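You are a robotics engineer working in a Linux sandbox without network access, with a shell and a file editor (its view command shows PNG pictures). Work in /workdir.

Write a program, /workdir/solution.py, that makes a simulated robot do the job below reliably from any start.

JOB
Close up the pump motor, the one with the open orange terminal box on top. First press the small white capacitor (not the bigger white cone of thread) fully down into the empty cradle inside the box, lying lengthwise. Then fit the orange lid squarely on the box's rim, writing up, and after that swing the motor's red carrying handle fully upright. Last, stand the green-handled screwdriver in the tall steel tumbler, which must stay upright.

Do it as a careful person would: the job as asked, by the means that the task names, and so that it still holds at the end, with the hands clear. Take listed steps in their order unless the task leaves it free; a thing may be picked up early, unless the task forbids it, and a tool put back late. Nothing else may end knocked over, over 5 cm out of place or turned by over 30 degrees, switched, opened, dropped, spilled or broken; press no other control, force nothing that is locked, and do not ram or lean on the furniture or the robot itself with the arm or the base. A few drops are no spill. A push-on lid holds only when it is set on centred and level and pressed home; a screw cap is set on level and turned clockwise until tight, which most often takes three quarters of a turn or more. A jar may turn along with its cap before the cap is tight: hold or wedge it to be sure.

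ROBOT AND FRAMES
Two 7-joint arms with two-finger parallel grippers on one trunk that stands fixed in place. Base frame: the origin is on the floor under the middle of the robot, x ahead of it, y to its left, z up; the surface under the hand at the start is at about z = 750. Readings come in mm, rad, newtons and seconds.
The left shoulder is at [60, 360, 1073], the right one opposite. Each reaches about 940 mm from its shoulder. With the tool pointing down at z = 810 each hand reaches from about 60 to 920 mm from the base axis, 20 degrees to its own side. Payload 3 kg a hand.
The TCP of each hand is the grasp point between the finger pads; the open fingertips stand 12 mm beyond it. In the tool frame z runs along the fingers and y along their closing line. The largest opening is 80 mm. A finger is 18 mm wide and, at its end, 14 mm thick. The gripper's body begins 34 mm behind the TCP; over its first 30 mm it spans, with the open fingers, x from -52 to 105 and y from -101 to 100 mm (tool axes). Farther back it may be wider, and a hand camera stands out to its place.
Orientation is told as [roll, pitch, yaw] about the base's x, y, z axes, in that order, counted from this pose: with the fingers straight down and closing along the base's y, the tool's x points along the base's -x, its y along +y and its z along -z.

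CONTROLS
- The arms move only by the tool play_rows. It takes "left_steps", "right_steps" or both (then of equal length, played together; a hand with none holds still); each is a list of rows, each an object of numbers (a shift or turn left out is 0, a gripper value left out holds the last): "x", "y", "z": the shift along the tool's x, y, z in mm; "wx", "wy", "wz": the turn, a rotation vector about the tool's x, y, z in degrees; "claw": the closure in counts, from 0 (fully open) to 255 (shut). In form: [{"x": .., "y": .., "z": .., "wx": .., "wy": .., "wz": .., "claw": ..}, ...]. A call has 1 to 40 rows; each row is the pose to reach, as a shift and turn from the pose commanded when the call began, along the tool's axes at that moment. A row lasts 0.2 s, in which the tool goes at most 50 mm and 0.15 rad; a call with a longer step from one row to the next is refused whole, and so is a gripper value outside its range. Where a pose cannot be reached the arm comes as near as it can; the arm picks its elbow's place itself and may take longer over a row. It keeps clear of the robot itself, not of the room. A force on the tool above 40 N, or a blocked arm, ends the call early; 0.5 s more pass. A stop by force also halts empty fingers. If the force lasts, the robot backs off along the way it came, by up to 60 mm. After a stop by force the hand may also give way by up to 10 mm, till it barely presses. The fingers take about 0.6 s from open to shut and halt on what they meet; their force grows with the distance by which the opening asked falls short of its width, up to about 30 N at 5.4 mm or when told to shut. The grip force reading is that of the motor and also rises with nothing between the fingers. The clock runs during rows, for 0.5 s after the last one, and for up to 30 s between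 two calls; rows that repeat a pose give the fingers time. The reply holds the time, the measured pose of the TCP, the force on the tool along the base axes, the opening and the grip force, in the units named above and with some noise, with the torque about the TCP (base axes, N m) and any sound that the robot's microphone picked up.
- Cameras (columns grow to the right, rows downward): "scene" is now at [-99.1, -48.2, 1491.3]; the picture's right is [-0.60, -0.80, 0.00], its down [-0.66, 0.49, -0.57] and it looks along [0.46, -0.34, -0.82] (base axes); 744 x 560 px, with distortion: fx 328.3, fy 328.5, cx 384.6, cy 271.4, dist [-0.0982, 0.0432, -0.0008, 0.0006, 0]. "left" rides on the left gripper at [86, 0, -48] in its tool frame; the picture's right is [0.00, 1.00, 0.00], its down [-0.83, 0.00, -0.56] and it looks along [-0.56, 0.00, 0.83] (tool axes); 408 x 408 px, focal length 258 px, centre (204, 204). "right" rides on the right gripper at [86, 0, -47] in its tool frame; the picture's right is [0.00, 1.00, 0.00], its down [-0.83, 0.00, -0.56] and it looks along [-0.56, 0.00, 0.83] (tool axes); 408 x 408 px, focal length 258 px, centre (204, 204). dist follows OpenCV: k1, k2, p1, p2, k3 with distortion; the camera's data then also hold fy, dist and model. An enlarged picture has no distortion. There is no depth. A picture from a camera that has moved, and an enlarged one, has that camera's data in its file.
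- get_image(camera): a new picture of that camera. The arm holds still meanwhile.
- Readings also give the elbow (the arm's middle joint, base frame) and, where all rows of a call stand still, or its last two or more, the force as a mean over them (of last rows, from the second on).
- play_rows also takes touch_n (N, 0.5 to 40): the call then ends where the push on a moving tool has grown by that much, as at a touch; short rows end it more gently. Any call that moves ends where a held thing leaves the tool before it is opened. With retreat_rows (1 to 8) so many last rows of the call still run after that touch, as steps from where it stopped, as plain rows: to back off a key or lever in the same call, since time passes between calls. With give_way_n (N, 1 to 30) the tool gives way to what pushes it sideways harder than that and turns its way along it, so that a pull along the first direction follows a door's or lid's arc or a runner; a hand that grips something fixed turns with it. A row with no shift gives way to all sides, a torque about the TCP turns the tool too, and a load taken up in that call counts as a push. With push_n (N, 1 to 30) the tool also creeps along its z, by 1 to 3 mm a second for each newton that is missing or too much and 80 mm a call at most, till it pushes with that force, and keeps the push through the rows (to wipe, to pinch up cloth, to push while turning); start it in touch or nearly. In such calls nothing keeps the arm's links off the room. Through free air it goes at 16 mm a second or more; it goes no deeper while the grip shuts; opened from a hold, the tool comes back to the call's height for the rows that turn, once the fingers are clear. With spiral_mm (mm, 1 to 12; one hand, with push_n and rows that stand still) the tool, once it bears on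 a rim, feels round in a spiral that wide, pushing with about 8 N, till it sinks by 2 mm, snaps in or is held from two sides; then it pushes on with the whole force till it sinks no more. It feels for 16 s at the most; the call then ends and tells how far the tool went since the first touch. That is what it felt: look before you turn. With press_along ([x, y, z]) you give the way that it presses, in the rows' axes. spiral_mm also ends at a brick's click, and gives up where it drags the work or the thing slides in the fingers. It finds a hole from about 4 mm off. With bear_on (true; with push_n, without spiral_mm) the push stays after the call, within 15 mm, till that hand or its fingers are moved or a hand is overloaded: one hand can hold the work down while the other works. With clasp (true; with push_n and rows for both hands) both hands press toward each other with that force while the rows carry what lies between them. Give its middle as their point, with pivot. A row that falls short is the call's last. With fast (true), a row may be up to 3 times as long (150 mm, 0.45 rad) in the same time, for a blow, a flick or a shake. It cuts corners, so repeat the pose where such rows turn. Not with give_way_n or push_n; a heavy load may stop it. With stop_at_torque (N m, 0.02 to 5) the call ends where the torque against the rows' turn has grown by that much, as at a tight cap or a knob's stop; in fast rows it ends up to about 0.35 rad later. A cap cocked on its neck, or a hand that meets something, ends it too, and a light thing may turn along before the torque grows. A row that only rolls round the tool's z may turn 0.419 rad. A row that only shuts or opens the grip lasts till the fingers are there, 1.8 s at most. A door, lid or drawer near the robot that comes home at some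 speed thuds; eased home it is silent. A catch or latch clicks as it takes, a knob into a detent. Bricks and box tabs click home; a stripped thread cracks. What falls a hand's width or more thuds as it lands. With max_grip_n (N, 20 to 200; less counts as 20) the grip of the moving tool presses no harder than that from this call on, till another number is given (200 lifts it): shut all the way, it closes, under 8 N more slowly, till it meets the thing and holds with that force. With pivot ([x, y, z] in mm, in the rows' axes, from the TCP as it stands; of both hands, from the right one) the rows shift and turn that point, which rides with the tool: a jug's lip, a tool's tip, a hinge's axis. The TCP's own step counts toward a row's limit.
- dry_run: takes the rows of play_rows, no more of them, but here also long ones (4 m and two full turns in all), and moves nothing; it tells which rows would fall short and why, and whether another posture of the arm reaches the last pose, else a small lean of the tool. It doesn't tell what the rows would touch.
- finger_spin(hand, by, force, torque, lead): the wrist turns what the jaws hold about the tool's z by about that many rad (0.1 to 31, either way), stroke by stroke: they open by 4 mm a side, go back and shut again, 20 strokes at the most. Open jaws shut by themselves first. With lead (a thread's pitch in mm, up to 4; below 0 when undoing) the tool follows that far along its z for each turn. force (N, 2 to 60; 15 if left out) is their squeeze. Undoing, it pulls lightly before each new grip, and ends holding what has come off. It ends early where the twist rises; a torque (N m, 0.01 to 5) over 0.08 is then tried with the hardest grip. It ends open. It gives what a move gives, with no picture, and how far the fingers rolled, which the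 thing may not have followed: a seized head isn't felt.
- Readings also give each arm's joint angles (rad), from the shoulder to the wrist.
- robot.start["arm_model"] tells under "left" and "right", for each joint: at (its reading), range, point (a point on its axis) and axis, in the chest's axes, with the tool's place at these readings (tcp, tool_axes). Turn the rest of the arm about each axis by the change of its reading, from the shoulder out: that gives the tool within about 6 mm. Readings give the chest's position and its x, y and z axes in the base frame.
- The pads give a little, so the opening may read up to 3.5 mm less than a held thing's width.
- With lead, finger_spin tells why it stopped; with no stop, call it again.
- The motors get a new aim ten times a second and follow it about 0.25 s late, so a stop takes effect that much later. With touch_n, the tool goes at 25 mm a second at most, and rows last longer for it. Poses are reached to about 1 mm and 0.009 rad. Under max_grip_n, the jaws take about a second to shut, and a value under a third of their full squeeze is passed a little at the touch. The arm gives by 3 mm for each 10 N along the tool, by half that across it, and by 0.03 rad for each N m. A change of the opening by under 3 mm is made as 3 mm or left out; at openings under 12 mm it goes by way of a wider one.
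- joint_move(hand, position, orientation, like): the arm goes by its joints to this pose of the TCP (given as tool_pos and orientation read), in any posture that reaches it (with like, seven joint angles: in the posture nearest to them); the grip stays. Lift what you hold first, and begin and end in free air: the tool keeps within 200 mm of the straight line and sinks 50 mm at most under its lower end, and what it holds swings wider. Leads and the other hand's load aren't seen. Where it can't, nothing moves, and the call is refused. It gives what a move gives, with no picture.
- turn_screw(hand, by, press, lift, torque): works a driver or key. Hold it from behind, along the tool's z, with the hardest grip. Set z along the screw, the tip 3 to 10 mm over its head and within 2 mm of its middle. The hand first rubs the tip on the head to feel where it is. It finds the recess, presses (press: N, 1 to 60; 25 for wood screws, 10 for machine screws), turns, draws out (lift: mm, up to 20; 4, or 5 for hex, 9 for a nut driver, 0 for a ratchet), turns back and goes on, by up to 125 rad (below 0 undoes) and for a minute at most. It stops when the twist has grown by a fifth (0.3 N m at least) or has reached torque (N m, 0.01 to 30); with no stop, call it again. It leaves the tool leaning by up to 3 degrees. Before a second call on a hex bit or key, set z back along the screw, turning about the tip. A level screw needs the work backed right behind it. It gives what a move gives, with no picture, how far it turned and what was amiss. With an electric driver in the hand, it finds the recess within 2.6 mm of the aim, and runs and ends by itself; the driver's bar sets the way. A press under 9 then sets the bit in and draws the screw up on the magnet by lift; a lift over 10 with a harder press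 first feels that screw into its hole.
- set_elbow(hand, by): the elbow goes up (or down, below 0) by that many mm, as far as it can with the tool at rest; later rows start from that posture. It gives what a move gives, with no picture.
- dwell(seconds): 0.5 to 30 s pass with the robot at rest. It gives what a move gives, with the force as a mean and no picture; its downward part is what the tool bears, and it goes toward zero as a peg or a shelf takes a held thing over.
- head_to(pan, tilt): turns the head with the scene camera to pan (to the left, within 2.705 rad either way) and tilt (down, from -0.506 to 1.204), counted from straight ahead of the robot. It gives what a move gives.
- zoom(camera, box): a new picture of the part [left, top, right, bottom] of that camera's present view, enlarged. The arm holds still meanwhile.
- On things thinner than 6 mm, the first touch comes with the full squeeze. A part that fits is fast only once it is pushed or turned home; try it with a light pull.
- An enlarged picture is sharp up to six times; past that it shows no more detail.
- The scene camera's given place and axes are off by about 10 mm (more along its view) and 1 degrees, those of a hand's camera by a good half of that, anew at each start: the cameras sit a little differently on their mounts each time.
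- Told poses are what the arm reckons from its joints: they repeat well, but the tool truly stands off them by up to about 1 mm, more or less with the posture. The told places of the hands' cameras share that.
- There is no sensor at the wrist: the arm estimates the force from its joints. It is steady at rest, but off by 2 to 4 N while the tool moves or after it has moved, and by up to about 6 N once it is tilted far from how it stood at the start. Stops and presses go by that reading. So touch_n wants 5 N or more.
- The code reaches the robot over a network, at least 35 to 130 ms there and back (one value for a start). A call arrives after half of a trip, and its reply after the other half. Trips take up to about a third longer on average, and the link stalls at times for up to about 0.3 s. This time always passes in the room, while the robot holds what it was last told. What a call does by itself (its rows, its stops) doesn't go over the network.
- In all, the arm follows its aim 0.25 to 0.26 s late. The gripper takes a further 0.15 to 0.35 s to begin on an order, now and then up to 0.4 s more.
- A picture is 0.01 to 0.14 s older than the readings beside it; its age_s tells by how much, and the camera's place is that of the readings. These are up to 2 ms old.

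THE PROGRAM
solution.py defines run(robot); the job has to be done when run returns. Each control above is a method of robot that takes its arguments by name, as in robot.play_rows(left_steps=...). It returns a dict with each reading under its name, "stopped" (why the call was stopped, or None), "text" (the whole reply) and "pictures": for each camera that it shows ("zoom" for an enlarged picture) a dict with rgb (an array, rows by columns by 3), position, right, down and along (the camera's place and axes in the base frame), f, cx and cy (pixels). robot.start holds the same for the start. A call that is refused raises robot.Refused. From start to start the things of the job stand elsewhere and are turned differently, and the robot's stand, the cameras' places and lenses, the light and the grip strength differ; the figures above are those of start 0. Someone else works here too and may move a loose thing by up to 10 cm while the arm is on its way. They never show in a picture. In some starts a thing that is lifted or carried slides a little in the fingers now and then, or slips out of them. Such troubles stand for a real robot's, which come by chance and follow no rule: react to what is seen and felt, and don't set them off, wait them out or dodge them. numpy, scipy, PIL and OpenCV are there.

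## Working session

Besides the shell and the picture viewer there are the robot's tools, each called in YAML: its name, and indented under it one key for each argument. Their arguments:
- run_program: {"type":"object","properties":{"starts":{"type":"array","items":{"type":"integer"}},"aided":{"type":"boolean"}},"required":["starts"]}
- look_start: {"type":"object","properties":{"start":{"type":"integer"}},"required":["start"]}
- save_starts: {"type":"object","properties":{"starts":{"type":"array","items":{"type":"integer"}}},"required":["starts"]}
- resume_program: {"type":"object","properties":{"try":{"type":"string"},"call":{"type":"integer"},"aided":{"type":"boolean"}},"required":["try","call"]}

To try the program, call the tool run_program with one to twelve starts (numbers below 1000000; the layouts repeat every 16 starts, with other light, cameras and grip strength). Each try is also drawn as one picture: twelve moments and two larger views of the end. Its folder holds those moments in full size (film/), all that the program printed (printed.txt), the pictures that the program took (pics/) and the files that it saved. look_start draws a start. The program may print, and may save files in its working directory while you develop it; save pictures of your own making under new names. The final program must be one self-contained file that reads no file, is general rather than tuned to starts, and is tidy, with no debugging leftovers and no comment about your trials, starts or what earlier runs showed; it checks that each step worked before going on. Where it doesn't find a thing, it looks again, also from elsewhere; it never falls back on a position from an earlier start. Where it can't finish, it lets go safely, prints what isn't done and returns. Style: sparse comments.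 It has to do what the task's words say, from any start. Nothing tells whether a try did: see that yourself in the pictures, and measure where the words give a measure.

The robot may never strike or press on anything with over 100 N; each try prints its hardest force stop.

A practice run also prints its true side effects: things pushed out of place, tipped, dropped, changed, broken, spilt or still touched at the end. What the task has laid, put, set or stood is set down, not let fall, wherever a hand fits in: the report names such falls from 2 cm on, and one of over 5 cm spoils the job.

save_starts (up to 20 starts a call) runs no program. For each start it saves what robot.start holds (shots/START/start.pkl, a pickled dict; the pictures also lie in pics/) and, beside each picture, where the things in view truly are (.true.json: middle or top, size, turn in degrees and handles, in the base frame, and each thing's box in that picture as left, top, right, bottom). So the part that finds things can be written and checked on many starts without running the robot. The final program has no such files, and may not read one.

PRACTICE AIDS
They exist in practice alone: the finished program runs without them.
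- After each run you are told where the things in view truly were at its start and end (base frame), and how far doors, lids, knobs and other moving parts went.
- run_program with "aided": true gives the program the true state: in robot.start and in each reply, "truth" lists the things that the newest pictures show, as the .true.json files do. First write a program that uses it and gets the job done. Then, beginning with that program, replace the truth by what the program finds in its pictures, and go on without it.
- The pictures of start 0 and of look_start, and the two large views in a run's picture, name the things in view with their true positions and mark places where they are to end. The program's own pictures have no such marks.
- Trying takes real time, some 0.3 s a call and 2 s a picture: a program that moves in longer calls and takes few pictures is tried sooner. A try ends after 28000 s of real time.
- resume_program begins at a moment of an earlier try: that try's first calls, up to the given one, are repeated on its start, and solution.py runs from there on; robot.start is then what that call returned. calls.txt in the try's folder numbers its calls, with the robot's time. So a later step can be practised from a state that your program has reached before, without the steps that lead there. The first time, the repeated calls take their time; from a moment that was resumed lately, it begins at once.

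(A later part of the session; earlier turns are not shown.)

```bash
cd /workdir; sed -n 420,500p src/p8_job.py; cat src/p2_motor.py src/p6_plan.py
```

```text
    def stand_driver(self):
        arm = next((arm for arm in self.arms if arm.load), None)
        if arm is None and self.driver_stands():
            return
        tumbler, cloud = self.locate(TUMBLER)
        arm = arm or self.take_driver(*self.driver_grip())
        for _ in range(3):
            tumbler = self.sight_tumbler(arm, tumbler)
            if self.lower_driver(arm, tumbler, np.vstack([cloud, tumbler_cloud(tumbler.centre)])):
                break
        else:
            raise Failed("the tip does not meet the tumbler's floor")
        if not self.driver_stands():
            raise Failed('the screwdriver is not standing in the tumbler')

    def driver_stands(self):
        if TUMBLER.name not in self.last_seen:
            return False
        centre, arm = self.last_seen[TUMBLER.name], self.free_arm()
        pictures = [self.snap(self.go_over(centre, 280, arm, slant=slant), centre, 130) for slant in (0, 22)]
        tumbler = see_tumbler(pictures[0], centre, 120, 0.65)
        return tumbler is not None and stands_in(pictures, tumbler)

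    def sight_tumbler(self, arm, tumbler):
        """A last look, past the driver in the hand."""
        for beside in (80, -80, 0):
            self.go_over(tumbler.centre, 300, arm, beside=beside)
            seen = see_tumbler(self.snap(arm, tumbler.centre, 160), tumbler.centre, 150)
            if seen:
                self.last_seen[TUMBLER.name] = seen.centre
                return seen
        raise Failed('the tumbler is not to be seen')

    def hover_driver(self, arm, tumbler, cloud):
        """Bring the tip over the tumbler, allowing for how the driver now lies in the hand. Gives the way down."""
        watcher = self.other(arm)
        for _ in range(4):
            origin, axes = self.driver_hold
            tip = arm.carried[0]
            stand = choose(standing_poses(arm, tip, axes[:, 0], tumbler.centre, watcher.berth), cloud)
            if stand is None:
                raise Failed('no room at the tumbler')
            self.use(arm).travel(*stand['legs'][0][0])
            by = see_held_driver(self.watch(watcher, arm.pose[0] - 30 * UP, 130), arm.pose, origin, axes)
            if by is not None:
                self.driver_hold = origin, axes = slid(origin, by), turn(EY, by[2]) @ axes
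                arm.carried = np.array([origin + DRIVER_TIP * axes[:, 0]])
            if norm(arm.carried[0] - tip) < 14:
                return [(p + R @ (tip - arm.carried[0]), R) for p, R in stand['legs'][0]]
        raise Failed('the screwdriver keeps sliding in the fingers')

    def lower_driver(self, arm, tumbler, cloud):
        over, entered, leaning, (floor, R), _ = self.hover_driver(arm, tumbler, cloud)
        touched = arm.play([over, entered, leaning, (floor - 12 * UP, R)], step=5, touch_n=6)
        print('stand', touched, arm.pose[0] - floor)
        if not touched or norm(arm.pose[0] - floor) > 12:
            arm.play([entered] * int(arm.aim[0][2] < entered[0][2]) + [over], step=10)
            return False
        for width in (26, 34, 44, 60):
            arm.set_width(width)
        arm.shift(-55 * arm.aim[1][:, 2], step=12)
        return True


def run(robot):
    job = Job(robot)
    steps = [('finding the motor', job.survey, 2), ('the capacitor', job.fit_capacitor, 6), ('the lid', job.fit_lid, 6),
             (None, job.ready_driver, 4), ('the handle', job.raise_handle, 4), ('the screwdriver', job.stand_driver, 6)]
    for n, (name, step, tries) in enumerate(steps):
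        if not job.attempt(step, tries) and name:
            print('Not done:', ', '.join(name for name, _, _ in steps[n:] if name))
            break
    job.attempt(job.finish, 2)


# ---------------------------------------------------------------- the motor

HANDLE_PIVOT, HANDLE_RADIUS, HANDLE_FOLDED, HANDLE_AJAR = 19.0, 80.0, 110.0, 84.0


class Motor:
    """Frame at the middle of the box's rim: u toward the pump, v toward the terminal block and the handle."""

    def __init__(self, centre, yaw):
        self.place(centre, yaw)
        self.lid_on = False
        self.handle = HANDLE_FOLDED

    def with_handle(self, angle):
        other = copy.copy(self)
        other.handle = angle
        return other

    def place(self, centre, yaw):
        self.centre, self.yaw = np.array(centre, float), yaw
        self.axes = turn(UP, yaw)
        self.u, self.v = self.axes[:, 0], self.axes[:, 1]

    def at(self, u, v, z=0.0):
        return self.centre + self.axes @ np.array([u, v, z], float)

    def bar(self, angle, u=0.0):
        a = math.radians(angle)
        return self.at(u, HANDLE_RADIUS * math.sin(a), HANDLE_RADIUS * math.cos(a) - HANDLE_PIVOT)

    def covers(self, points, margin=16):
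        return (np.abs((points - self.centre) @ self.axes)[:, :2] - margin < [55, 43]).all(1)

    def cloud(self, handle=True):
        drums = np.vstack([drum_cloud(68, -68, 68), drum_cloud(57, -90, -68), drum_cloud(46, 68, 120)]) - 90 * UP
        parts = [drums[drums[:, 2] > -130], block_cloud([-55, -43, -40], [55, 43, 3 * self.lid_on]),
                 block_cloud([-36, 42, -30], [12, 60, -5])]
        if self.lid_on:
            parts += [block_cloud([-39, -41, 3], [39, 41, 24]), block_cloud([-53, -27, 3], [53, 27, 24])]
        if handle:
            parts.append(block_cloud([-66, -7, 0], [66, 7, HANDLE_RADIUS + 5]) @ turn(EX, self.handle) - HANDLE_PIVOT * UP)
        return self.centre + np.vstack(parts) @ self.axes.T


# ---------------------------------------------------------------- choosing grips

def crowding(gap, wanted=14):
    return max(0.0, wanted - gap) ** 2 / 10


def hand_gap(option, cloud, least):
    if min(option['arm'].slack(*pose) for leg in option['legs'] for pose in leg) < 0:
        return -math.inf
    gap = 30
    _, first, *rest = option['legs'][0]
    for pose in [first] + densify(first, rest, 35, 0.2):
        gap = min(gap, clearance(*pose, option['width'], cloud))
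        if gap < least:
            break
    return gap


def link_gap(option, tree):
    arm = option['arm']
    plan = arm.plan(option['legs'])
    if plan is None:
        return -math.inf
    return min((np.minimum(tree.query(balls)[0], balls[:, 2] - TABLE - 50) - radii).min()
               for balls, radii in map(arm.chain.links, plan[1]))


def choose(options, cloud, least=3):
    """The cheapest option that is in reach and clear of the cloud, or None.

    An option is a dict with arm, cost, width and legs (lists of poses that the hand passes on straight lines).
    Narrow gaps add to the cost; they are only measured for options that come to the head of the queue.
    """
    queue = sorted((option['cost'], n, 0, option) for n, option in enumerate(options))
    tree, tries = cKDTree(cloud), collections.Counter()
    while queue:
        cost, n, stage, option = heapq.heappop(queue)
        if stage == 2:
            return option
        stance = option['arm'].side, b''.join(leg[-1][1].round(3).tobytes() for leg in option['legs'])
        if tries[stance] >= 2 or len(tries) >= 150:
            continue
        if stage == 0:
            gap = hand_gap(option, cloud, least)
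            if gap >= least:
                heapq.heappush(queue, (cost + crowding(gap), n, 1, option))
        else:
            tries[stance] += 1
            gap = link_gap(option, tree)
            if gap >= 4:
                heapq.heappush(queue, (cost + crowding(gap, 60) / 40, n, 2, option))
    return None


def capacitor_grips(arms, motor, centre, yaw):
    """By its two ends, so that the terminals come to face the contacts."""
    for arm, side, pitch in itertools.product(arms, (90, -90), (0, 12, 25, -12)):
        lean = pitch if abs(pitch) < 20 else 0
        R, placed = tool(yaw + side, pitch), tool(motor.yaw + side, lean)
        p, over = centre + 5 * UP, motor.at(0, -14, 0)
        yield dict(arm=arm, cost=abs(pitch) / 3 + norm(p - arm.shoulder) / 200, width=80, side=side, pitch=lean,
                   legs=[[(p + 75 * UP, R), (p, R)], [(over + 60 * UP, placed), (over, placed)]])


def lid_grips(arms, motor, centre, yaw):
    """By the raised tab at one end, with the lid pointing away from the camera."""
    for arm, end, way, pitch in itertools.product(arms, (0, 180), (0, 180), (0, 10, -10)):
        R, placed = tool(yaw + end, pitch), tool(motor.yaw + way, pitch)
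        p = centre + 20.5 * UP - (48 + abs(pitch) / 8) * heading(yaw + end)
        over = motor.at(0, 0, 19) - 48 * heading(motor.yaw + way)
        yield dict(arm=arm, cost=abs(pitch) + norm(p - arm.shoulder) / 200 + way / 900, width=68, yaw=yaw + end,
                   legs=[[(p + 70 * UP, R), (p, R)], [(over + 60 * UP, placed), (over, placed)]])


def lid_twists(arms, motor, centre, yaw, cloud):
    """Two fingertips on its top turn the lid till the hand has room at one of its ends."""
    away = unit(unit((centre - motor.centre) * [1, 1, 0]) + 0.4 * EX)
    for angle, slide in itertools.product((25, -25, 40, -40, 55, -55, 70, -70), (0, 12, 24)):
        moved = centre + slide * away
        room = max(clearance(*o['legs'][0][1], 68, cloud) for o in lid_grips(arms[:1], motor, moved, yaw + angle)
                   if o['cost'] < 9)
        sweep = min(np.linalg.norm((cloud - moved)[cloud[:, 2] < TABLE + 45, :2], axis=1), default=99) - 62
        if room < 8:
            continue
        for arm, start in itertools.product(arms, range(0, 360, 15)):
            p, q = centre + (LID_TOP + 12) * UP + 8 * away, moved + (LID_TOP + 12) * UP + 8 * away
            leg = [(p + 50 * UP, tool(start)), (p, tool(start)), (q, tool(start + angle * 0.2)),
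                   (q, tool(start + angle * 1.1))]
            cost = abs(angle) / 20 + slide / 8 + crowding(room, 22) + crowding(sweep, 6) + norm(p - arm.shoulder) / 200
            yield dict(arm=arm, cost=cost, width=36, legs=[leg])


def lid_turnings(arms, motor, centre, yaw, cloud):
    """The upturned lid is pinched by a long wall, stood on its end and drawn over, turning between the pads."""
    spots = [centre + [max(0, motor.centre[0] + 30 - centre[0]) + x, y, 0] for x in (0, 45, 90) for y in (0, 45, -45)]
    for arm, wall, end, change, spot in itertools.product(arms, (40, -40), (0, 180), range(-90, 91, 30), spots):
        way = yaw + end + change
        frame, R, Q = turn(UP, way), tool(yaw + end, -20), tool(way, 68)
        p, foot = centre + turn(UP, yaw + end) @ [-10, wall, -7.5], spot + frame @ [-45, wall, -LID_TOP]
        arc = [(foot + frame @ turn(EY, lean) @ [-4.5, 0, 66], Q) for lean in range(0, 36, 7)]
        room = (np.abs((cloud - spot) @ frame)[:, :2] - [72, 48]).max(1).min()
        leg = [(p + 70 * UP, R), (p, R), (p + 90 * UP, R), (arc[0][0] + 40 * UP, Q), *arc, (arc[-1][0] - 85 * Q[:, 2], Q)]
        cost = abs(change) / 45 + norm(spot - centre) / 60 + crowding(room, 20) + norm(p - arm.shoulder) / 200
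        yield dict(arm=arm, cost=cost, width=28, legs=[leg])


def handle_pose(motor, angle, grip):
    """The tool on the handle's bar; it turns less than the handle, which rolls between the pads."""
    tilt = grip['tilt'] - (HANDLE_FOLDED - angle) * 0.6
    R = motor.axes @ turn(EX, -tilt) @ tool(grip['side'], grip['pitch'])
    return motor.bar(angle, grip['u']) - 3 * R[:, 2], R


def handle_grips(arms, motor):
    pitches = (0, 15, 30, 45, 55, -15, -30)
    for arm, side, pitch, tilt, u in itertools.product(arms, (0, 180), pitches, (48, 52, 58, 66), (26, 31, 0)):
        grip = dict(side=side, pitch=pitch, tilt=tilt, u=u)
        swing = [handle_pose(motor, angle, grip) for angle in np.linspace(motor.handle, 0, 6)]
        p, R = swing[0]
        yield dict(grip, arm=arm, cost=abs(pitch) / 12 + abs(tilt - 52) / 10 + crowding(arm.slack(p, R), 15),
                   width=18, legs=[[(p - 55 * R[:, 2], R)] + swing])


def tumbler_cloud(centre):
    return drum_cloud(TUMBLER_RADIUS, 0, TUMBLER_HEIGHT)[:, ::-1] + [centre[0], centre[1], TABLE]


def standing_poses(arm, tip, along, tumbler, watcher):
    """Ways to stand the driver, whose tip and axis are given in the tool frame.

    It leans on one finger, which lowers it onto the rim as the hand opens.
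    """
    across = unit(np.cross(EY, along))
    own = np.c_[along, across, np.cross(along, across)]
    entry = np.array([tumbler[0], tumbler[1], TABLE + TUMBLER_HEIGHT])
    for azimuth, side in itertools.product(range(0, 360, 15), (90, -90)):
        level = heading(azimuth) * math.copysign(1, across[2])
        upright = np.c_[-UP, level, np.cross(-UP, level)] @ own.T
        R = turn(heading(azimuth + side + 90), 15) @ upright
        p = entry + (TUMBLER_FLOOR - TUMBLER_HEIGHT) * UP - 12 * heading(azimuth + side) - R @ tip
        leg = [(entry + 35 * UP - upright @ tip, upright), (entry - 45 * UP - upright @ tip, upright),
               (p + 8 * UP, R), (p, R), (p - 55 * R[:, 2], R)]
        cramp = max(0, arm.slack(*leg[-1]) - CRAMPED + 50) / 15
        screened = max(0, abs(abs(wrap(azimuth - bearing(watcher - entry))) - 75) - 25) / 2
        cost = abs(wrap(azimuth - bearing(tumbler - arm.shoulder))) / 40 + cramp + screened
        yield dict(arm=arm, cost=cost, width=60, legs=[leg])


def driver_grips(arms, centre, yaw, wires):
    """Across the handle near its butt, clear of wires; the shaft is drawn out backward before it is lifted."""
    along = heading(yaw)
    tip = centre + DRIVER_TIP * along
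    stances = [(0, -10), (0, 0), (0, -18), (180, 20), (180, 30)]
    beside = (wires - centre) @ turn(UP, yaw)
    for arm, (flip, pitch), roll, back, draw in itertools.product(arms, stances, (0, 4, 8), (14, 6, -2), (65, 30)):
        inward = heading(bearing(arm.shoulder - centre))
        outward = -math.copysign(1, inward @ heading(yaw + flip + 90))
        R = tool(yaw + flip, pitch, roll * outward)
        p = centre - back * along
        p[2] = TABLE + max(1 + fingertip_depth(R, 34), 6.5 - 12 * R[2, 2])
        p = p + R[:, 1] * [1, 1, 0] * ((centre - p) @ R[:, 1])
        tipped = turn(heading(yaw + 90), 8)
        lifted = tip + 2 * UP + tipped @ (p - tip)
        drawn = lifted - draw * along + inward * draw / 4
        leg = [(p + 70 * UP, R), (p, R), (lifted, tipped @ R), (drawn, tipped @ R),
               (drawn + 110 * UP + 20 * inward - 15 * along, tipped @ R)]
        trodden = np.abs(beside[np.abs(beside[:, 0] - (p + 12 * R[:, 2] - centre) @ along) < 10, 1])
        tangle = ((trodden < 19).sum() + (trodden < 31).sum()) / 8
        cost = roll ** 2 / 25 + abs(pitch + 10) / 12 + (14 - back) / 4 + (65 - draw) / 4 + tangle
        yield dict(arm=arm, cost=cost + crowding(arm.slack(p, R), 8), width=34, legs=[leg])


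def best_slack(grips):
    return max(min(grip['arm'].slack(*pose) for pose in grip['legs'][0]) for grip in grips)


def driver_rakes(arms, centre, yaw, distance):
    """The outer finger pulls the handle nearer: from behind it or, at full stretch, pressed on its top."""
    along = heading(yaw)
    depths = ((7, 3, 0), (12, 2, 1), (17, 0, 5), (21, None, 9))
    for arm, way, pitch, roll in itertools.product(arms, range(0, 180, 10), range(-25, 26, 5), range(-21, 22, 3)):
        R = tool(way, pitch, roll)
        out = heading(yaw + 90) * math.copysign(1, heading(yaw + 90) @ (centre - arm.shoulder))
        if abs(R[:, 1] @ out) < 0.6 or R[:, 2] @ out < 0 or arm.slack(centre + 25 * UP - 45 * out, R) < 0:
            continue
        outward = R[:, 1] * np.sign(R[:, 1] @ out)
        for width, (height, margin, penalty) in itertools.product((80, 60, 40), depths):
            finger = lattice([-9, 0, 9], [-7, 0, 7], np.linspace(-12, 12, 9)) @ R.T + (width / 2 + 7) * outward
            corner = finger[np.argmin(finger[:, 2] + 1e-3 * np.abs(finger @ along))]
            lift = height - DRIVER_AXIS - corner[2]
            if lift + DRIVER_AXIS - fingertip_depth(R, width) < 6:
                continue
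            beside = finger[finger[:, 2] + lift < GRIP_RADIUS]
            behind = np.sqrt(np.maximum(GRIP_RADIUS ** 2 - (beside[:, 2] + lift) ** 2, 0)) - beside @ out
            across = -1 - corner @ out if margin is None else behind.max() + margin
            for back in (18, 6, -6):
                p = centre + lift * UP + across * out - (back + corner @ along) * along
                if not 2 < arm.slack(p, R) < 45:
                    continue
                cost = penalty + (abs(pitch) + abs(roll) + abs(back)) / 12 + 8 * (1 - outward @ out)
                closing = min(width - 28, 1.5 * distance)
                for flip in (0, 180):
                    Q = R @ turn(UP, flip)
                    yield dict(arm=arm, cost=cost + crowding(arm.slack(p, R), 8), width=width, on_top=margin is None,
                               closing=closing, pull=closing / 2 * outward - (distance + (margin or 0)) * out,
                               legs=[[(p + 50 * UP - 8 * out, Q), (p, Q)]])
```

```bash
cd /workdir; cat src/p3_cam.py src/p4_see.py src/p7_look.py
```

```text
# ---------------------------------------------------------------- pictures

def read_pixels(image, pixels):
    pixels = np.clip(pixels, -1e4, 1e4).astype(np.float32)
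    values = cv2.remap(image, pixels if pixels.ndim == 3 else pixels[None], None, cv2.INTER_LINEAR,
                       borderMode=cv2.BORDER_REPLICATE)
    return values if pixels.ndim == 3 else values[0]


class Picture:
    def __init__(self, data, tool_axes=None, mount=None):
        self.data, self.tool_axes = data, tool_axes
        self.rgb = np.asarray(data['rgb'], np.float32)
        self.focal = np.array([data['f'], data.get('fy') or data['f']], float)
        self.middle = np.array([data['cx'], data['cy']], float)
        self.position, self.axes = self.placed(mount)

    def placed(self, mount):
        position = np.array(self.data['position'], float)
        axes = np.array([self.data[k] for k in ('right', 'down', 'along')], float).T
        if mount is None:
            return position, axes
        return position + self.tool_axes @ mount[:3], from_rotvec(self.tool_axes @ np.radians(mount[3:])) @ axes

    def project(self, points, mount=None):
        position, axes = (self.position, self.axes) if mount is None else self.placed(mount)
        q = (points - position) @ axes
        xy = q[..., :2] / np.maximum(q[..., 2:], 1e-3)
        if self.data.get('dist') is not None:
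            k1, k2 = self.data['dist'][:2]
            r2 = np.minimum((xy ** 2).sum(-1, keepdims=True), 4)
            xy = xy * (1 + k1 * r2 + k2 * r2 ** 2)
        return self.middle + self.focal * xy

    def on_plane(self, pixels, z):
        xy = (np.asarray(pixels, float) - self.middle) / self.focal
        rays = xy @ self.axes[:, :2].T + self.axes[:, 2]
        return self.position + rays * (z - self.position[2]) / rays[..., 2:]

    def covers(self, points, margin=0):
        pixels = self.project(points)
        return ((pixels >= margin) & (pixels <= np.array(self.rgb.shape[1::-1]) - 1 - margin)).all(-1)

    def sample(self, points, image=None):
        return read_pixels(self.rgb if image is None else image, self.project(points))


class Plan:
    """A level grid on which pictures are laid out as seen from straight above."""

    def __init__(self, centre, half, cell, yaw=0.0):
        self.centre, self.cell, self.axes = np.array(centre, float), cell, turn(UP, yaw)
        self.count = int(half / cell)
        steps = np.arange(2 * self.count + 1)
        self.points = self.at(np.stack(np.meshgrid(steps, steps), -1))

    def at(self, cells):
        return self.centre + (np.asarray(cells, float) - self.count) * self.cell @ self.axes[:, :2].T


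def peaks(response, radius, most):
    """Local maxima as (column, row, value), refined to a fraction of a cell."""
    size = 2 * radius + 1
    top = (response == cv2.dilate(response, np.ones((size, size), np.uint8))) & (response > 0)
    top[[0, -1]] = top[:, [0, -1]] = False
    rows, columns = np.nonzero(top)

    def vertex(a, b, c):
        return (a - c) / min(2 * (a - 2 * b + c), -1e-9)

    order = np.argsort(-response[rows, columns])[:most]
    return np.array([(j + vertex(*response[i, j - 1:j + 2]), i + vertex(*response[i - 1:i + 2, j]), response[i, j])
                     for i, j in zip(rows[order], columns[order])]).reshape(-1, 3)


def stereo_heights(first, second, grid):
    """Heights over the bench in the grid's cells, NaN where unseen, from two pictures taken at one level."""
    base = second.position - first.position
    plan = Plan(grid.centre, grid.count * grid.cell + 60, 1.2, bearing(base))
    pair = [np.pad((255 * (picture.sample(plan.points) / 255) ** 0.6).astype(np.uint8), ((0, 0), (64, 32), (0, 0)))
            for picture in (first, second)]
    matcher = cv2.StereoSGBM_create(-32, 80, 5, P1=600, P2=3600, disp12MaxDiff=1, uniquenessRatio=12,
                                    speckleWindowSize=100, speckleRange=1, mode=cv2.STEREO_SGBM_MODE_HH)
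    shift = matcher.compute(*pair)[:, 64:-32] / 16 * plan.cell
    matched, shift = shift > -38, np.maximum(shift, 0)
    points = plan.points + (first.position - plan.points) * (shift / (shift + norm(base[:2])))[..., None]
    points = points[matched & first.covers(points) & second.covers(points)]
    cells = np.round((points - grid.centre)[:, :2] / grid.cell).astype(int) + grid.count
    inside = ((cells >= 0) & (cells <= 2 * grid.count)).all(1)
    cells, size = tuple(cells[inside].T[::-1]), grid.points.shape[:2]
    total, count = np.zeros(size), np.zeros(size)
    np.add.at(total, cells, points[inside, 2] - TABLE)
    np.add.at(count, cells, 1)
    return np.where(count >= 5, total / np.maximum(count, 1), np.nan)


def clutter_cloud(pictures, centre):
    """What stands on the bench round a point, as columns of points."""
    grid = Plan([centre[0], centre[1], TABLE], 200, 5)
    heights = np.fmin(*[stereo_heights(pictures[0], other, grid) for other in pictures[1:]])
    heights = cv2.medianBlur(np.nan_to_num(heights).clip(0, 180).astype(np.uint8), 3).astype(float)
    return np.vstack([grid.points[heights > depth + 16] + (heights[heights > depth + 16, None] - depth) * UP
                      for depth in range(0, 170, 20)])


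# ---------------------------------------------------------------- box and lid: four screw holes

HOLES = np.array([[1, 1, 0], [-1, 1, 0], [-1, -1, 0], [1, -1, 0]]) * [46.5, 34.5, 0]
LID_FLANGE, LID_TOP, LID_LIP = 6.0, 27.0, 3.0


def ramp(x, low, high):
    return np.clip((x - low) / (high - low), 0, 1)


def hue_saturation(rgb):
    hsv = cv2.cvtColor(rgb + 2, cv2.COLOR_RGB2HSV)
    return wrap(hsv[..., 0]), hsv[..., 1], hsv[..., 2]


def warm(rgb):
    hue, saturation, value = hue_saturation(rgb)
    return ramp(saturation, 0.42, 0.62) * ramp(-np.abs(hue - 7), -28, -20) * ramp(value, 35, 55)


def hole_spots(picture, centre, half):
    plan = Plan(centre, half, 0.4)
    rgb = picture.sample(plan.points)
    red = np.log(rgb[..., 0] + 15)
    both = np.dstack([red, red - np.log(rgb[..., 1] + 15)])
    y, x = np.mgrid[-11:12, -11:12] * plan.cell
    radius, angle = np.hypot(x, y), np.arctan2(y, x)

    def mean(image, kernel):
        return cv2.filter2D(image, -1, (kernel / kernel.sum()).astype(np.float32))

    ring = ramp(radius, 2.1, 2.5) * ramp(-radius, -4.1, -3.7)
    core = mean(red, ramp(-radius, -2.2, -1.8))
    sectors = np.array([mean(both, ring * (np.cos(angle - a) > 0.7)) for a in np.arange(6) * math.pi / 3])
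    around, tint = sectors[..., 0], sectors[..., 1].min(0)
    response = (0.6 * around.mean(0) + 0.4 * around.min(0) - core) * ramp(tint, 0.08, 0.25) * (around.min(0) > core)
    found = peaks(response, 5, 40)
    found = found[found[:, 2] > 0.06]
    return plan.at(found[:, :2]), np.minimum(found[:, 2], 0.6)


def hole_pattern(picture, centre, half, slack=0.06):
    """The four holes of box or lid near a point: (middle, yaw, pixels), a missing hole as NaN; or None."""
    spots, strength = hole_spots(picture, centre, half)
    z, model = spots[:, 0] + 1j * spots[:, 1], HOLES[:, 0] + 1j * HOLES[:, 1]
    best, best_score = None, 0
    for i, j in itertools.permutations(range(len(z)), 2):
        factor = (z[i] - z[j]) / (model[0] - model[1])
        if abs(abs(factor) - 1) > slack:
            continue
        misses = np.abs(z[i] + (model - model[0]) * factor - z[:, None])
        nearest, miss = misses.argmin(0), misses.min(0)
        seen = miss < 1.2 + 25 * slack
        score = ((0.25 + strength[nearest]) * (1 - miss / 6))[seen].sum()
        if seen.sum() >= 3 and score > best_score:
            best, best_score = (nearest, seen), score
    if best is None:
        return None
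    nearest, seen = best
    factor, middle = np.linalg.lstsq(np.c_[model, np.ones(4)][seen], z[nearest][seen], rcond=None)[0]
    pixels = np.where(seen[:, None], picture.project(spots[nearest]), np.nan)
    return np.array([middle.real, middle.imag, centre[2]]), math.degrees(np.angle(factor)), pixels


def facing(pattern, yaw):
    """The same pattern, numbered from the end that points nearest to yaw."""
    middle, own, pixels = pattern
    return pattern if abs(wrap(own - yaw)) < 90 else (middle, wrap(own + 180), np.roll(pixels, 2, 0))


def hole_errors(picture, pixels, middle, axes, mount=None):
    scale = norm(picture.position - middle) / picture.focal[0]
    return np.nan_to_num(picture.project(middle + HOLES @ axes.T, mount) - pixels).ravel() * scale


def calibrate(views, middle, yaw):
    """Mount errors of the hand cameras and the place of the box, from (camera number, picture, pixels)."""
    def errors(x):
        parts = []
        for n, picture, pixels in views:
            e = hole_errors(picture, pixels, [x[12], x[13], RIM], turn(UP, x[14]), x[6 * n:6 * n + 6]).reshape(4, 2)
            parts += [(e - e.mean(0)).ravel() / 0.12, e.mean(0) / 0.3]
        return np.concatenate(parts + [x[:12] / np.tile([6, 6, 6, 0.5, 0.5, 0.5], 2)])

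    fit = least_squares(errors, np.r_[np.zeros(12), middle[:2], yaw], loss='soft_l1', f_scale=2)
    misses = np.abs(fit.fun[:-12]).reshape(-1, 10).max(1)
    return fit.x[:12].reshape(2, 6), np.r_[fit.x[12:14], RIM], fit.x[14], misses


# ---------------------------------------------------------------- looking

def view_pose(target, distance, yaw, slant=0, aside=15):
    """The camera looks at the target from above, over the tops of the fingers."""
    R = tool(yaw, CAMERA_TILT - aside - slant)
    toward = UP * math.cos(math.radians(slant)) - heading(yaw) * math.sin(math.radians(slant))
    return target + distance * toward - R @ CAMERA_AT, R


def zoom_box(pixels, size):
    low, high = pixels.min(0), pixels.max(0)
    span = size * min(1, max(((high - low) / size).max(), 1 / 6))
    corner = np.clip((low + high - span) / 2, 0, size - span)
    return [int(v) for v in np.r_[corner, corner + span]]


Kind = collections.namedtuple('Kind', 'name spots least see extent paint body share', defaults=[None] * 5)
CAPACITOR = Kind('capacitor', capacitor_spots, 0.3, see_capacitor, (-38, 44, 24, 44), paleness, CAPACITOR_BODY, 0.55)
LID = Kind('lid', lid_spots, 0.12, see_lid, (-66, 66, 54, 42), redness, LID_BODY, 0.35)
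DRIVER = Kind('screwdriver', driver_spots, 0.1, see_driver, (-44, 62, 22, 34), greenness, DRIVER_BODY, 0.5)
TUMBLER = Kind('tumbler', tumbler_spots, 0.3, see_tumbler, (-50, 50, 50, 140))
BOX = Kind('terminal box', box_spots, 0.12)


def clutter_round(pictures, kind, thing, motor):
    cloud = clutter_cloud(pictures, thing.centre)
    q, (back, front, side, top) = (cloud - thing.centre) @ turn(UP, thing.yaw), kind.extent
    own = (q[:, 0] > back) & (q[:, 0] < front) & (np.abs(q[:, 1]) < side) & (cloud[:, 2] < TABLE + top)
    return cloud[~own & ~motor.covers(cloud)]


class Station:
    """The robot at the bench: one arm works while the other stays parked."""

    def __init__(self, robot):
        self.robot, self.state = robot, dict(robot.start)
        self.arms = [Arm(robot, side, self.state) for side in ('left', 'right')]
        self.active, self.motor, self.scene = None, None, None

    def other(self, arm):
        return self.arms[1 - self.arms.index(arm)]

    def free_arm(self):
        return min(self.arms, key=lambda arm: (bool(arm.load), arm is not self.active))

    def park(self, arm):
        """Out of the way; with a load, over the bench."""
        if arm.load:
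            arm.park(self.motor.centre + [40, math.copysign(560, arm.shoulder[1]), 165])
        else:
            arm.park(arm.berth)

    def use(self, arm):
        for other in self.arms:
            if other is not arm:
                self.park(other)
        self.active = arm
        return arm

    def snap(self, arm, target=None, radius=None):
        p, R = arm.pose
        if target is None:
            return Picture(self.robot.get_image(camera=arm.side)['pictures'][arm.side], R, arm.mount)
        q = (target - p) @ R - CAMERA_AT
        data = self.robot.start['pictures'][arm.side]
        scale, size = data['f'] / (q @ CAMERA_ALONG), np.array(np.shape(data['rgb'])[1::-1])
        middle = size / 2 + scale * np.array([q[1], q @ np.cross(CAMERA_ALONG, EY)])
        box = zoom_box(middle + np.array([[-1], [1]]) * radius * scale, size)
        return Picture(self.robot.zoom(camera=arm.side, box=box)['pictures']['zoom'], R, arm.mount)

    def watch(self, arm, target, radius):
        """A view from the side, by a parked hand."""
        arm.travel(arm.berth, tool(bearing(target - arm.berth), -35))
        return self.snap(arm, target, radius)

    def try_over(self, target, distance, arm=None, yaw=None, slant=0, sidestep=0, beside=0):
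        """Bring a hand camera over the target, with room for a step to each side. Gives the arm, or None."""
        arms = [arm] if arm else [a for a in self.arms if not a.load]
        arms.sort(key=lambda a: norm(a.shoulder - target) - 120 * (a is self.active))
        for extra, arm in itertools.product((0, 15, 30), arms):
            first = arm.yaw if yaw is None else yaw
            for change in sorted(range(-160, 181, 20), key=abs):
                p, R = view_pose(target, distance, first + change, slant + extra)
                p = p + beside * R[:, 1]
                p[2] = max(p[2], CRUISE - 15 + max(0, -(arm.carried @ R[2]).min()))
                leg = [(q, R) for q in [p] + self.sidesteps(arm, p, sidestep)]
                if 10 < arm.slack(p, R) < CRAMPED and arm.plan([leg], ways=1):
                    self.use(arm).travel(p, R)
                    return arm
        return None

    def go_over(self, *args, **options):
        arm = self.try_over(*args, **options)
        if arm is None:
            raise Failed('no camera can be brought there')
        return arm

    @staticmethod
    def sidesteps(arm, p, length):
        return [p + length * heading(bearing(arm.shoulder - p) + side) for side in (45, -45)]

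    def scene_views(self):
        self.use(None)
        if self.scene is None:
            self.state.update(self.robot.head_to(pan=0.0, tilt=0.8))
            self.scene = Picture(self.robot.get_image(camera='scene')['pictures']['scene'])
        for y in (0, -440, 440):
            pixels = self.scene.project(lattice([300, 1020], [y - 300, y + 300], [TABLE, TABLE + 120]))
            box = zoom_box(pixels, np.array(self.scene.rgb.shape[1::-1]))
            yield Picture(self.robot.zoom(camera='scene', box=box)['pictures']['zoom']), np.array([650, y, TABLE]), 370

    def hand_views(self):
        for x, y in ((480, -420), (780, -380), (780, -40), (480, 0), (480, 400), (780, 340)):
            centre = np.array([x, y, TABLE])
            arm = self.try_over(centre, 480)
            if arm:
                yield self.snap(arm, centre, 270), centre, 240

    def guesses(self, kind, hint):
        """Places worth a close look: the hint, then what the scene camera shows, then what a sweep shows."""
        if hint is not None:
            yield hint
        for views in (self.scene_views, self.hand_views):
            spots = [(score - self.remoteness(thing.centre), thing.centre) for view in views()
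                     for score, thing in kind.spots(*view) if score > kind.least and not self.hidden(view[0], thing)]
            tried = []
            for score, centre in sorted(spots, key=lambda spot: -spot[0]):
                if score > 0 and len(tried) < 7 and all(norm(centre - other) > 70 for other in tried):
                    tried.append(centre)
                    yield centre

    def remoteness(self, point):
        return max(0, min(norm((point - arm.shoulder)[:2]) for arm in self.arms) - 760) / 400

    def hidden(self, picture, thing):
        behind = picture.on_plane(picture.project(thing.centre[None]), RIM - 15)
        return self.motor is not None and self.motor.covers(behind, 0)[0]

    def find(self, kind, hint=None):
        """Where the thing is, a cloud of all else round it, and a picture from above."""
        if any(arm.twisted for arm in self.arms):
            self.use(None)
        for guess in self.guesses(kind, hint):
            for _ in range(3):
                arm = self.try_over(guess * [1, 1, 0] + TABLE * UP, 370, sidestep=45)
                thing = arm and kind.see(self.snap(arm, guess, 150), guess, 140)
                if thing is None or norm((thing.centre - guess)[:2]) < 45:
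                    break
                guess = thing.centre
            if thing is None:
                continue
            pictures = [self.snap(arm)]
            if self.hidden(pictures[0], thing):
                continue
            for p in self.sidesteps(arm, arm.aim[0], 45):
                arm.move(p)
                pictures.append(self.snap(arm))
            if kind is TUMBLER and not all(see_tumbler(picture, thing.centre, 43) for picture in pictures):
                continue
            return thing, clutter_round(pictures, kind, thing, self.motor), pictures[0]
        raise Failed(f'the {kind.name} is not to be seen')

    def survey(self):
        for guess in self.guesses(BOX, None):
            arm = self.try_over(guess, 300)
            pattern = arm and see_box(self.snap(arm, guess, 130), guess, 125)
            if pattern and self.measure_box(*pattern[:2]):
                return
        raise Failed('the terminal box is not to be seen')

    def measure_box(self, middle, yaw):
        """Its place, and the mounts of the hand cameras against it. False if the views don't agree."""
        sources = [self.box_views(arm, middle, yaw) for arm in self.arms]
        first = self.arms.index(self.active)
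        views = [view for n in (first, 1 - first) for view in itertools.islice(sources[n], 3)]
        while min(sum(view[0] == n for view in views) for n in (0, 1)) >= 2:
            mounts, centre, way, misses = calibrate(views, middle, yaw)
            if misses.max() < 8:
                self.arms[0].mount, self.arms[1].mount = mounts
                self.motor = Motor(centre, way)
                return True
            views += itertools.islice(sources[views.pop(misses.argmax())[0]], 1)
        return False

    def box_views(self, arm, middle, yaw):
        way = -np.sign(arm.shoulder[1])
        stations = ((0, 200, 28), (85, 280, 25), (170, 200, 0), (120, 240, 12), (40, 320, 0), (0, 260, 10))
        for change, distance, slant in stations:
            if self.try_over(middle, distance, arm, bearing(middle - arm.shoulder) + way * change, slant):
                picture = self.snap(arm, middle, 95)
                pattern = hole_pattern(picture, middle, 85, 0.1)
                if pattern and norm(pattern[0] - middle) < 30 and abs(wrap(pattern[1] - yaw, 180)) < 6:
                    yield self.arms.index(arm), picture, facing(pattern, yaw)[2]

    def sight_holes(self, arm, z):
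        """Middle and heading of the four holes, of the box or of the lid on it, or None."""
        motor = self.motor
        for change, distance, slant in ((0, 200, 0), (30, 260, 15), (-30, 330, 0)):
            self.go_over(motor.centre, distance, arm, arm.yaw + change, slant)
            picture = self.snap(arm, motor.centre, distance * 0.5)
            pattern = hole_pattern(picture, [*motor.centre[:2], z], distance * 0.45, 0.04)
            if pattern:
                return Thing(*facing(pattern, motor.yaw)[:2])
        return None

    def sight_box(self, arm):
        box = self.sight_holes(arm, self.motor.centre[2])
        if box is None:
            raise Failed('the terminal box is not to be seen')
        self.motor.place(*box)
```

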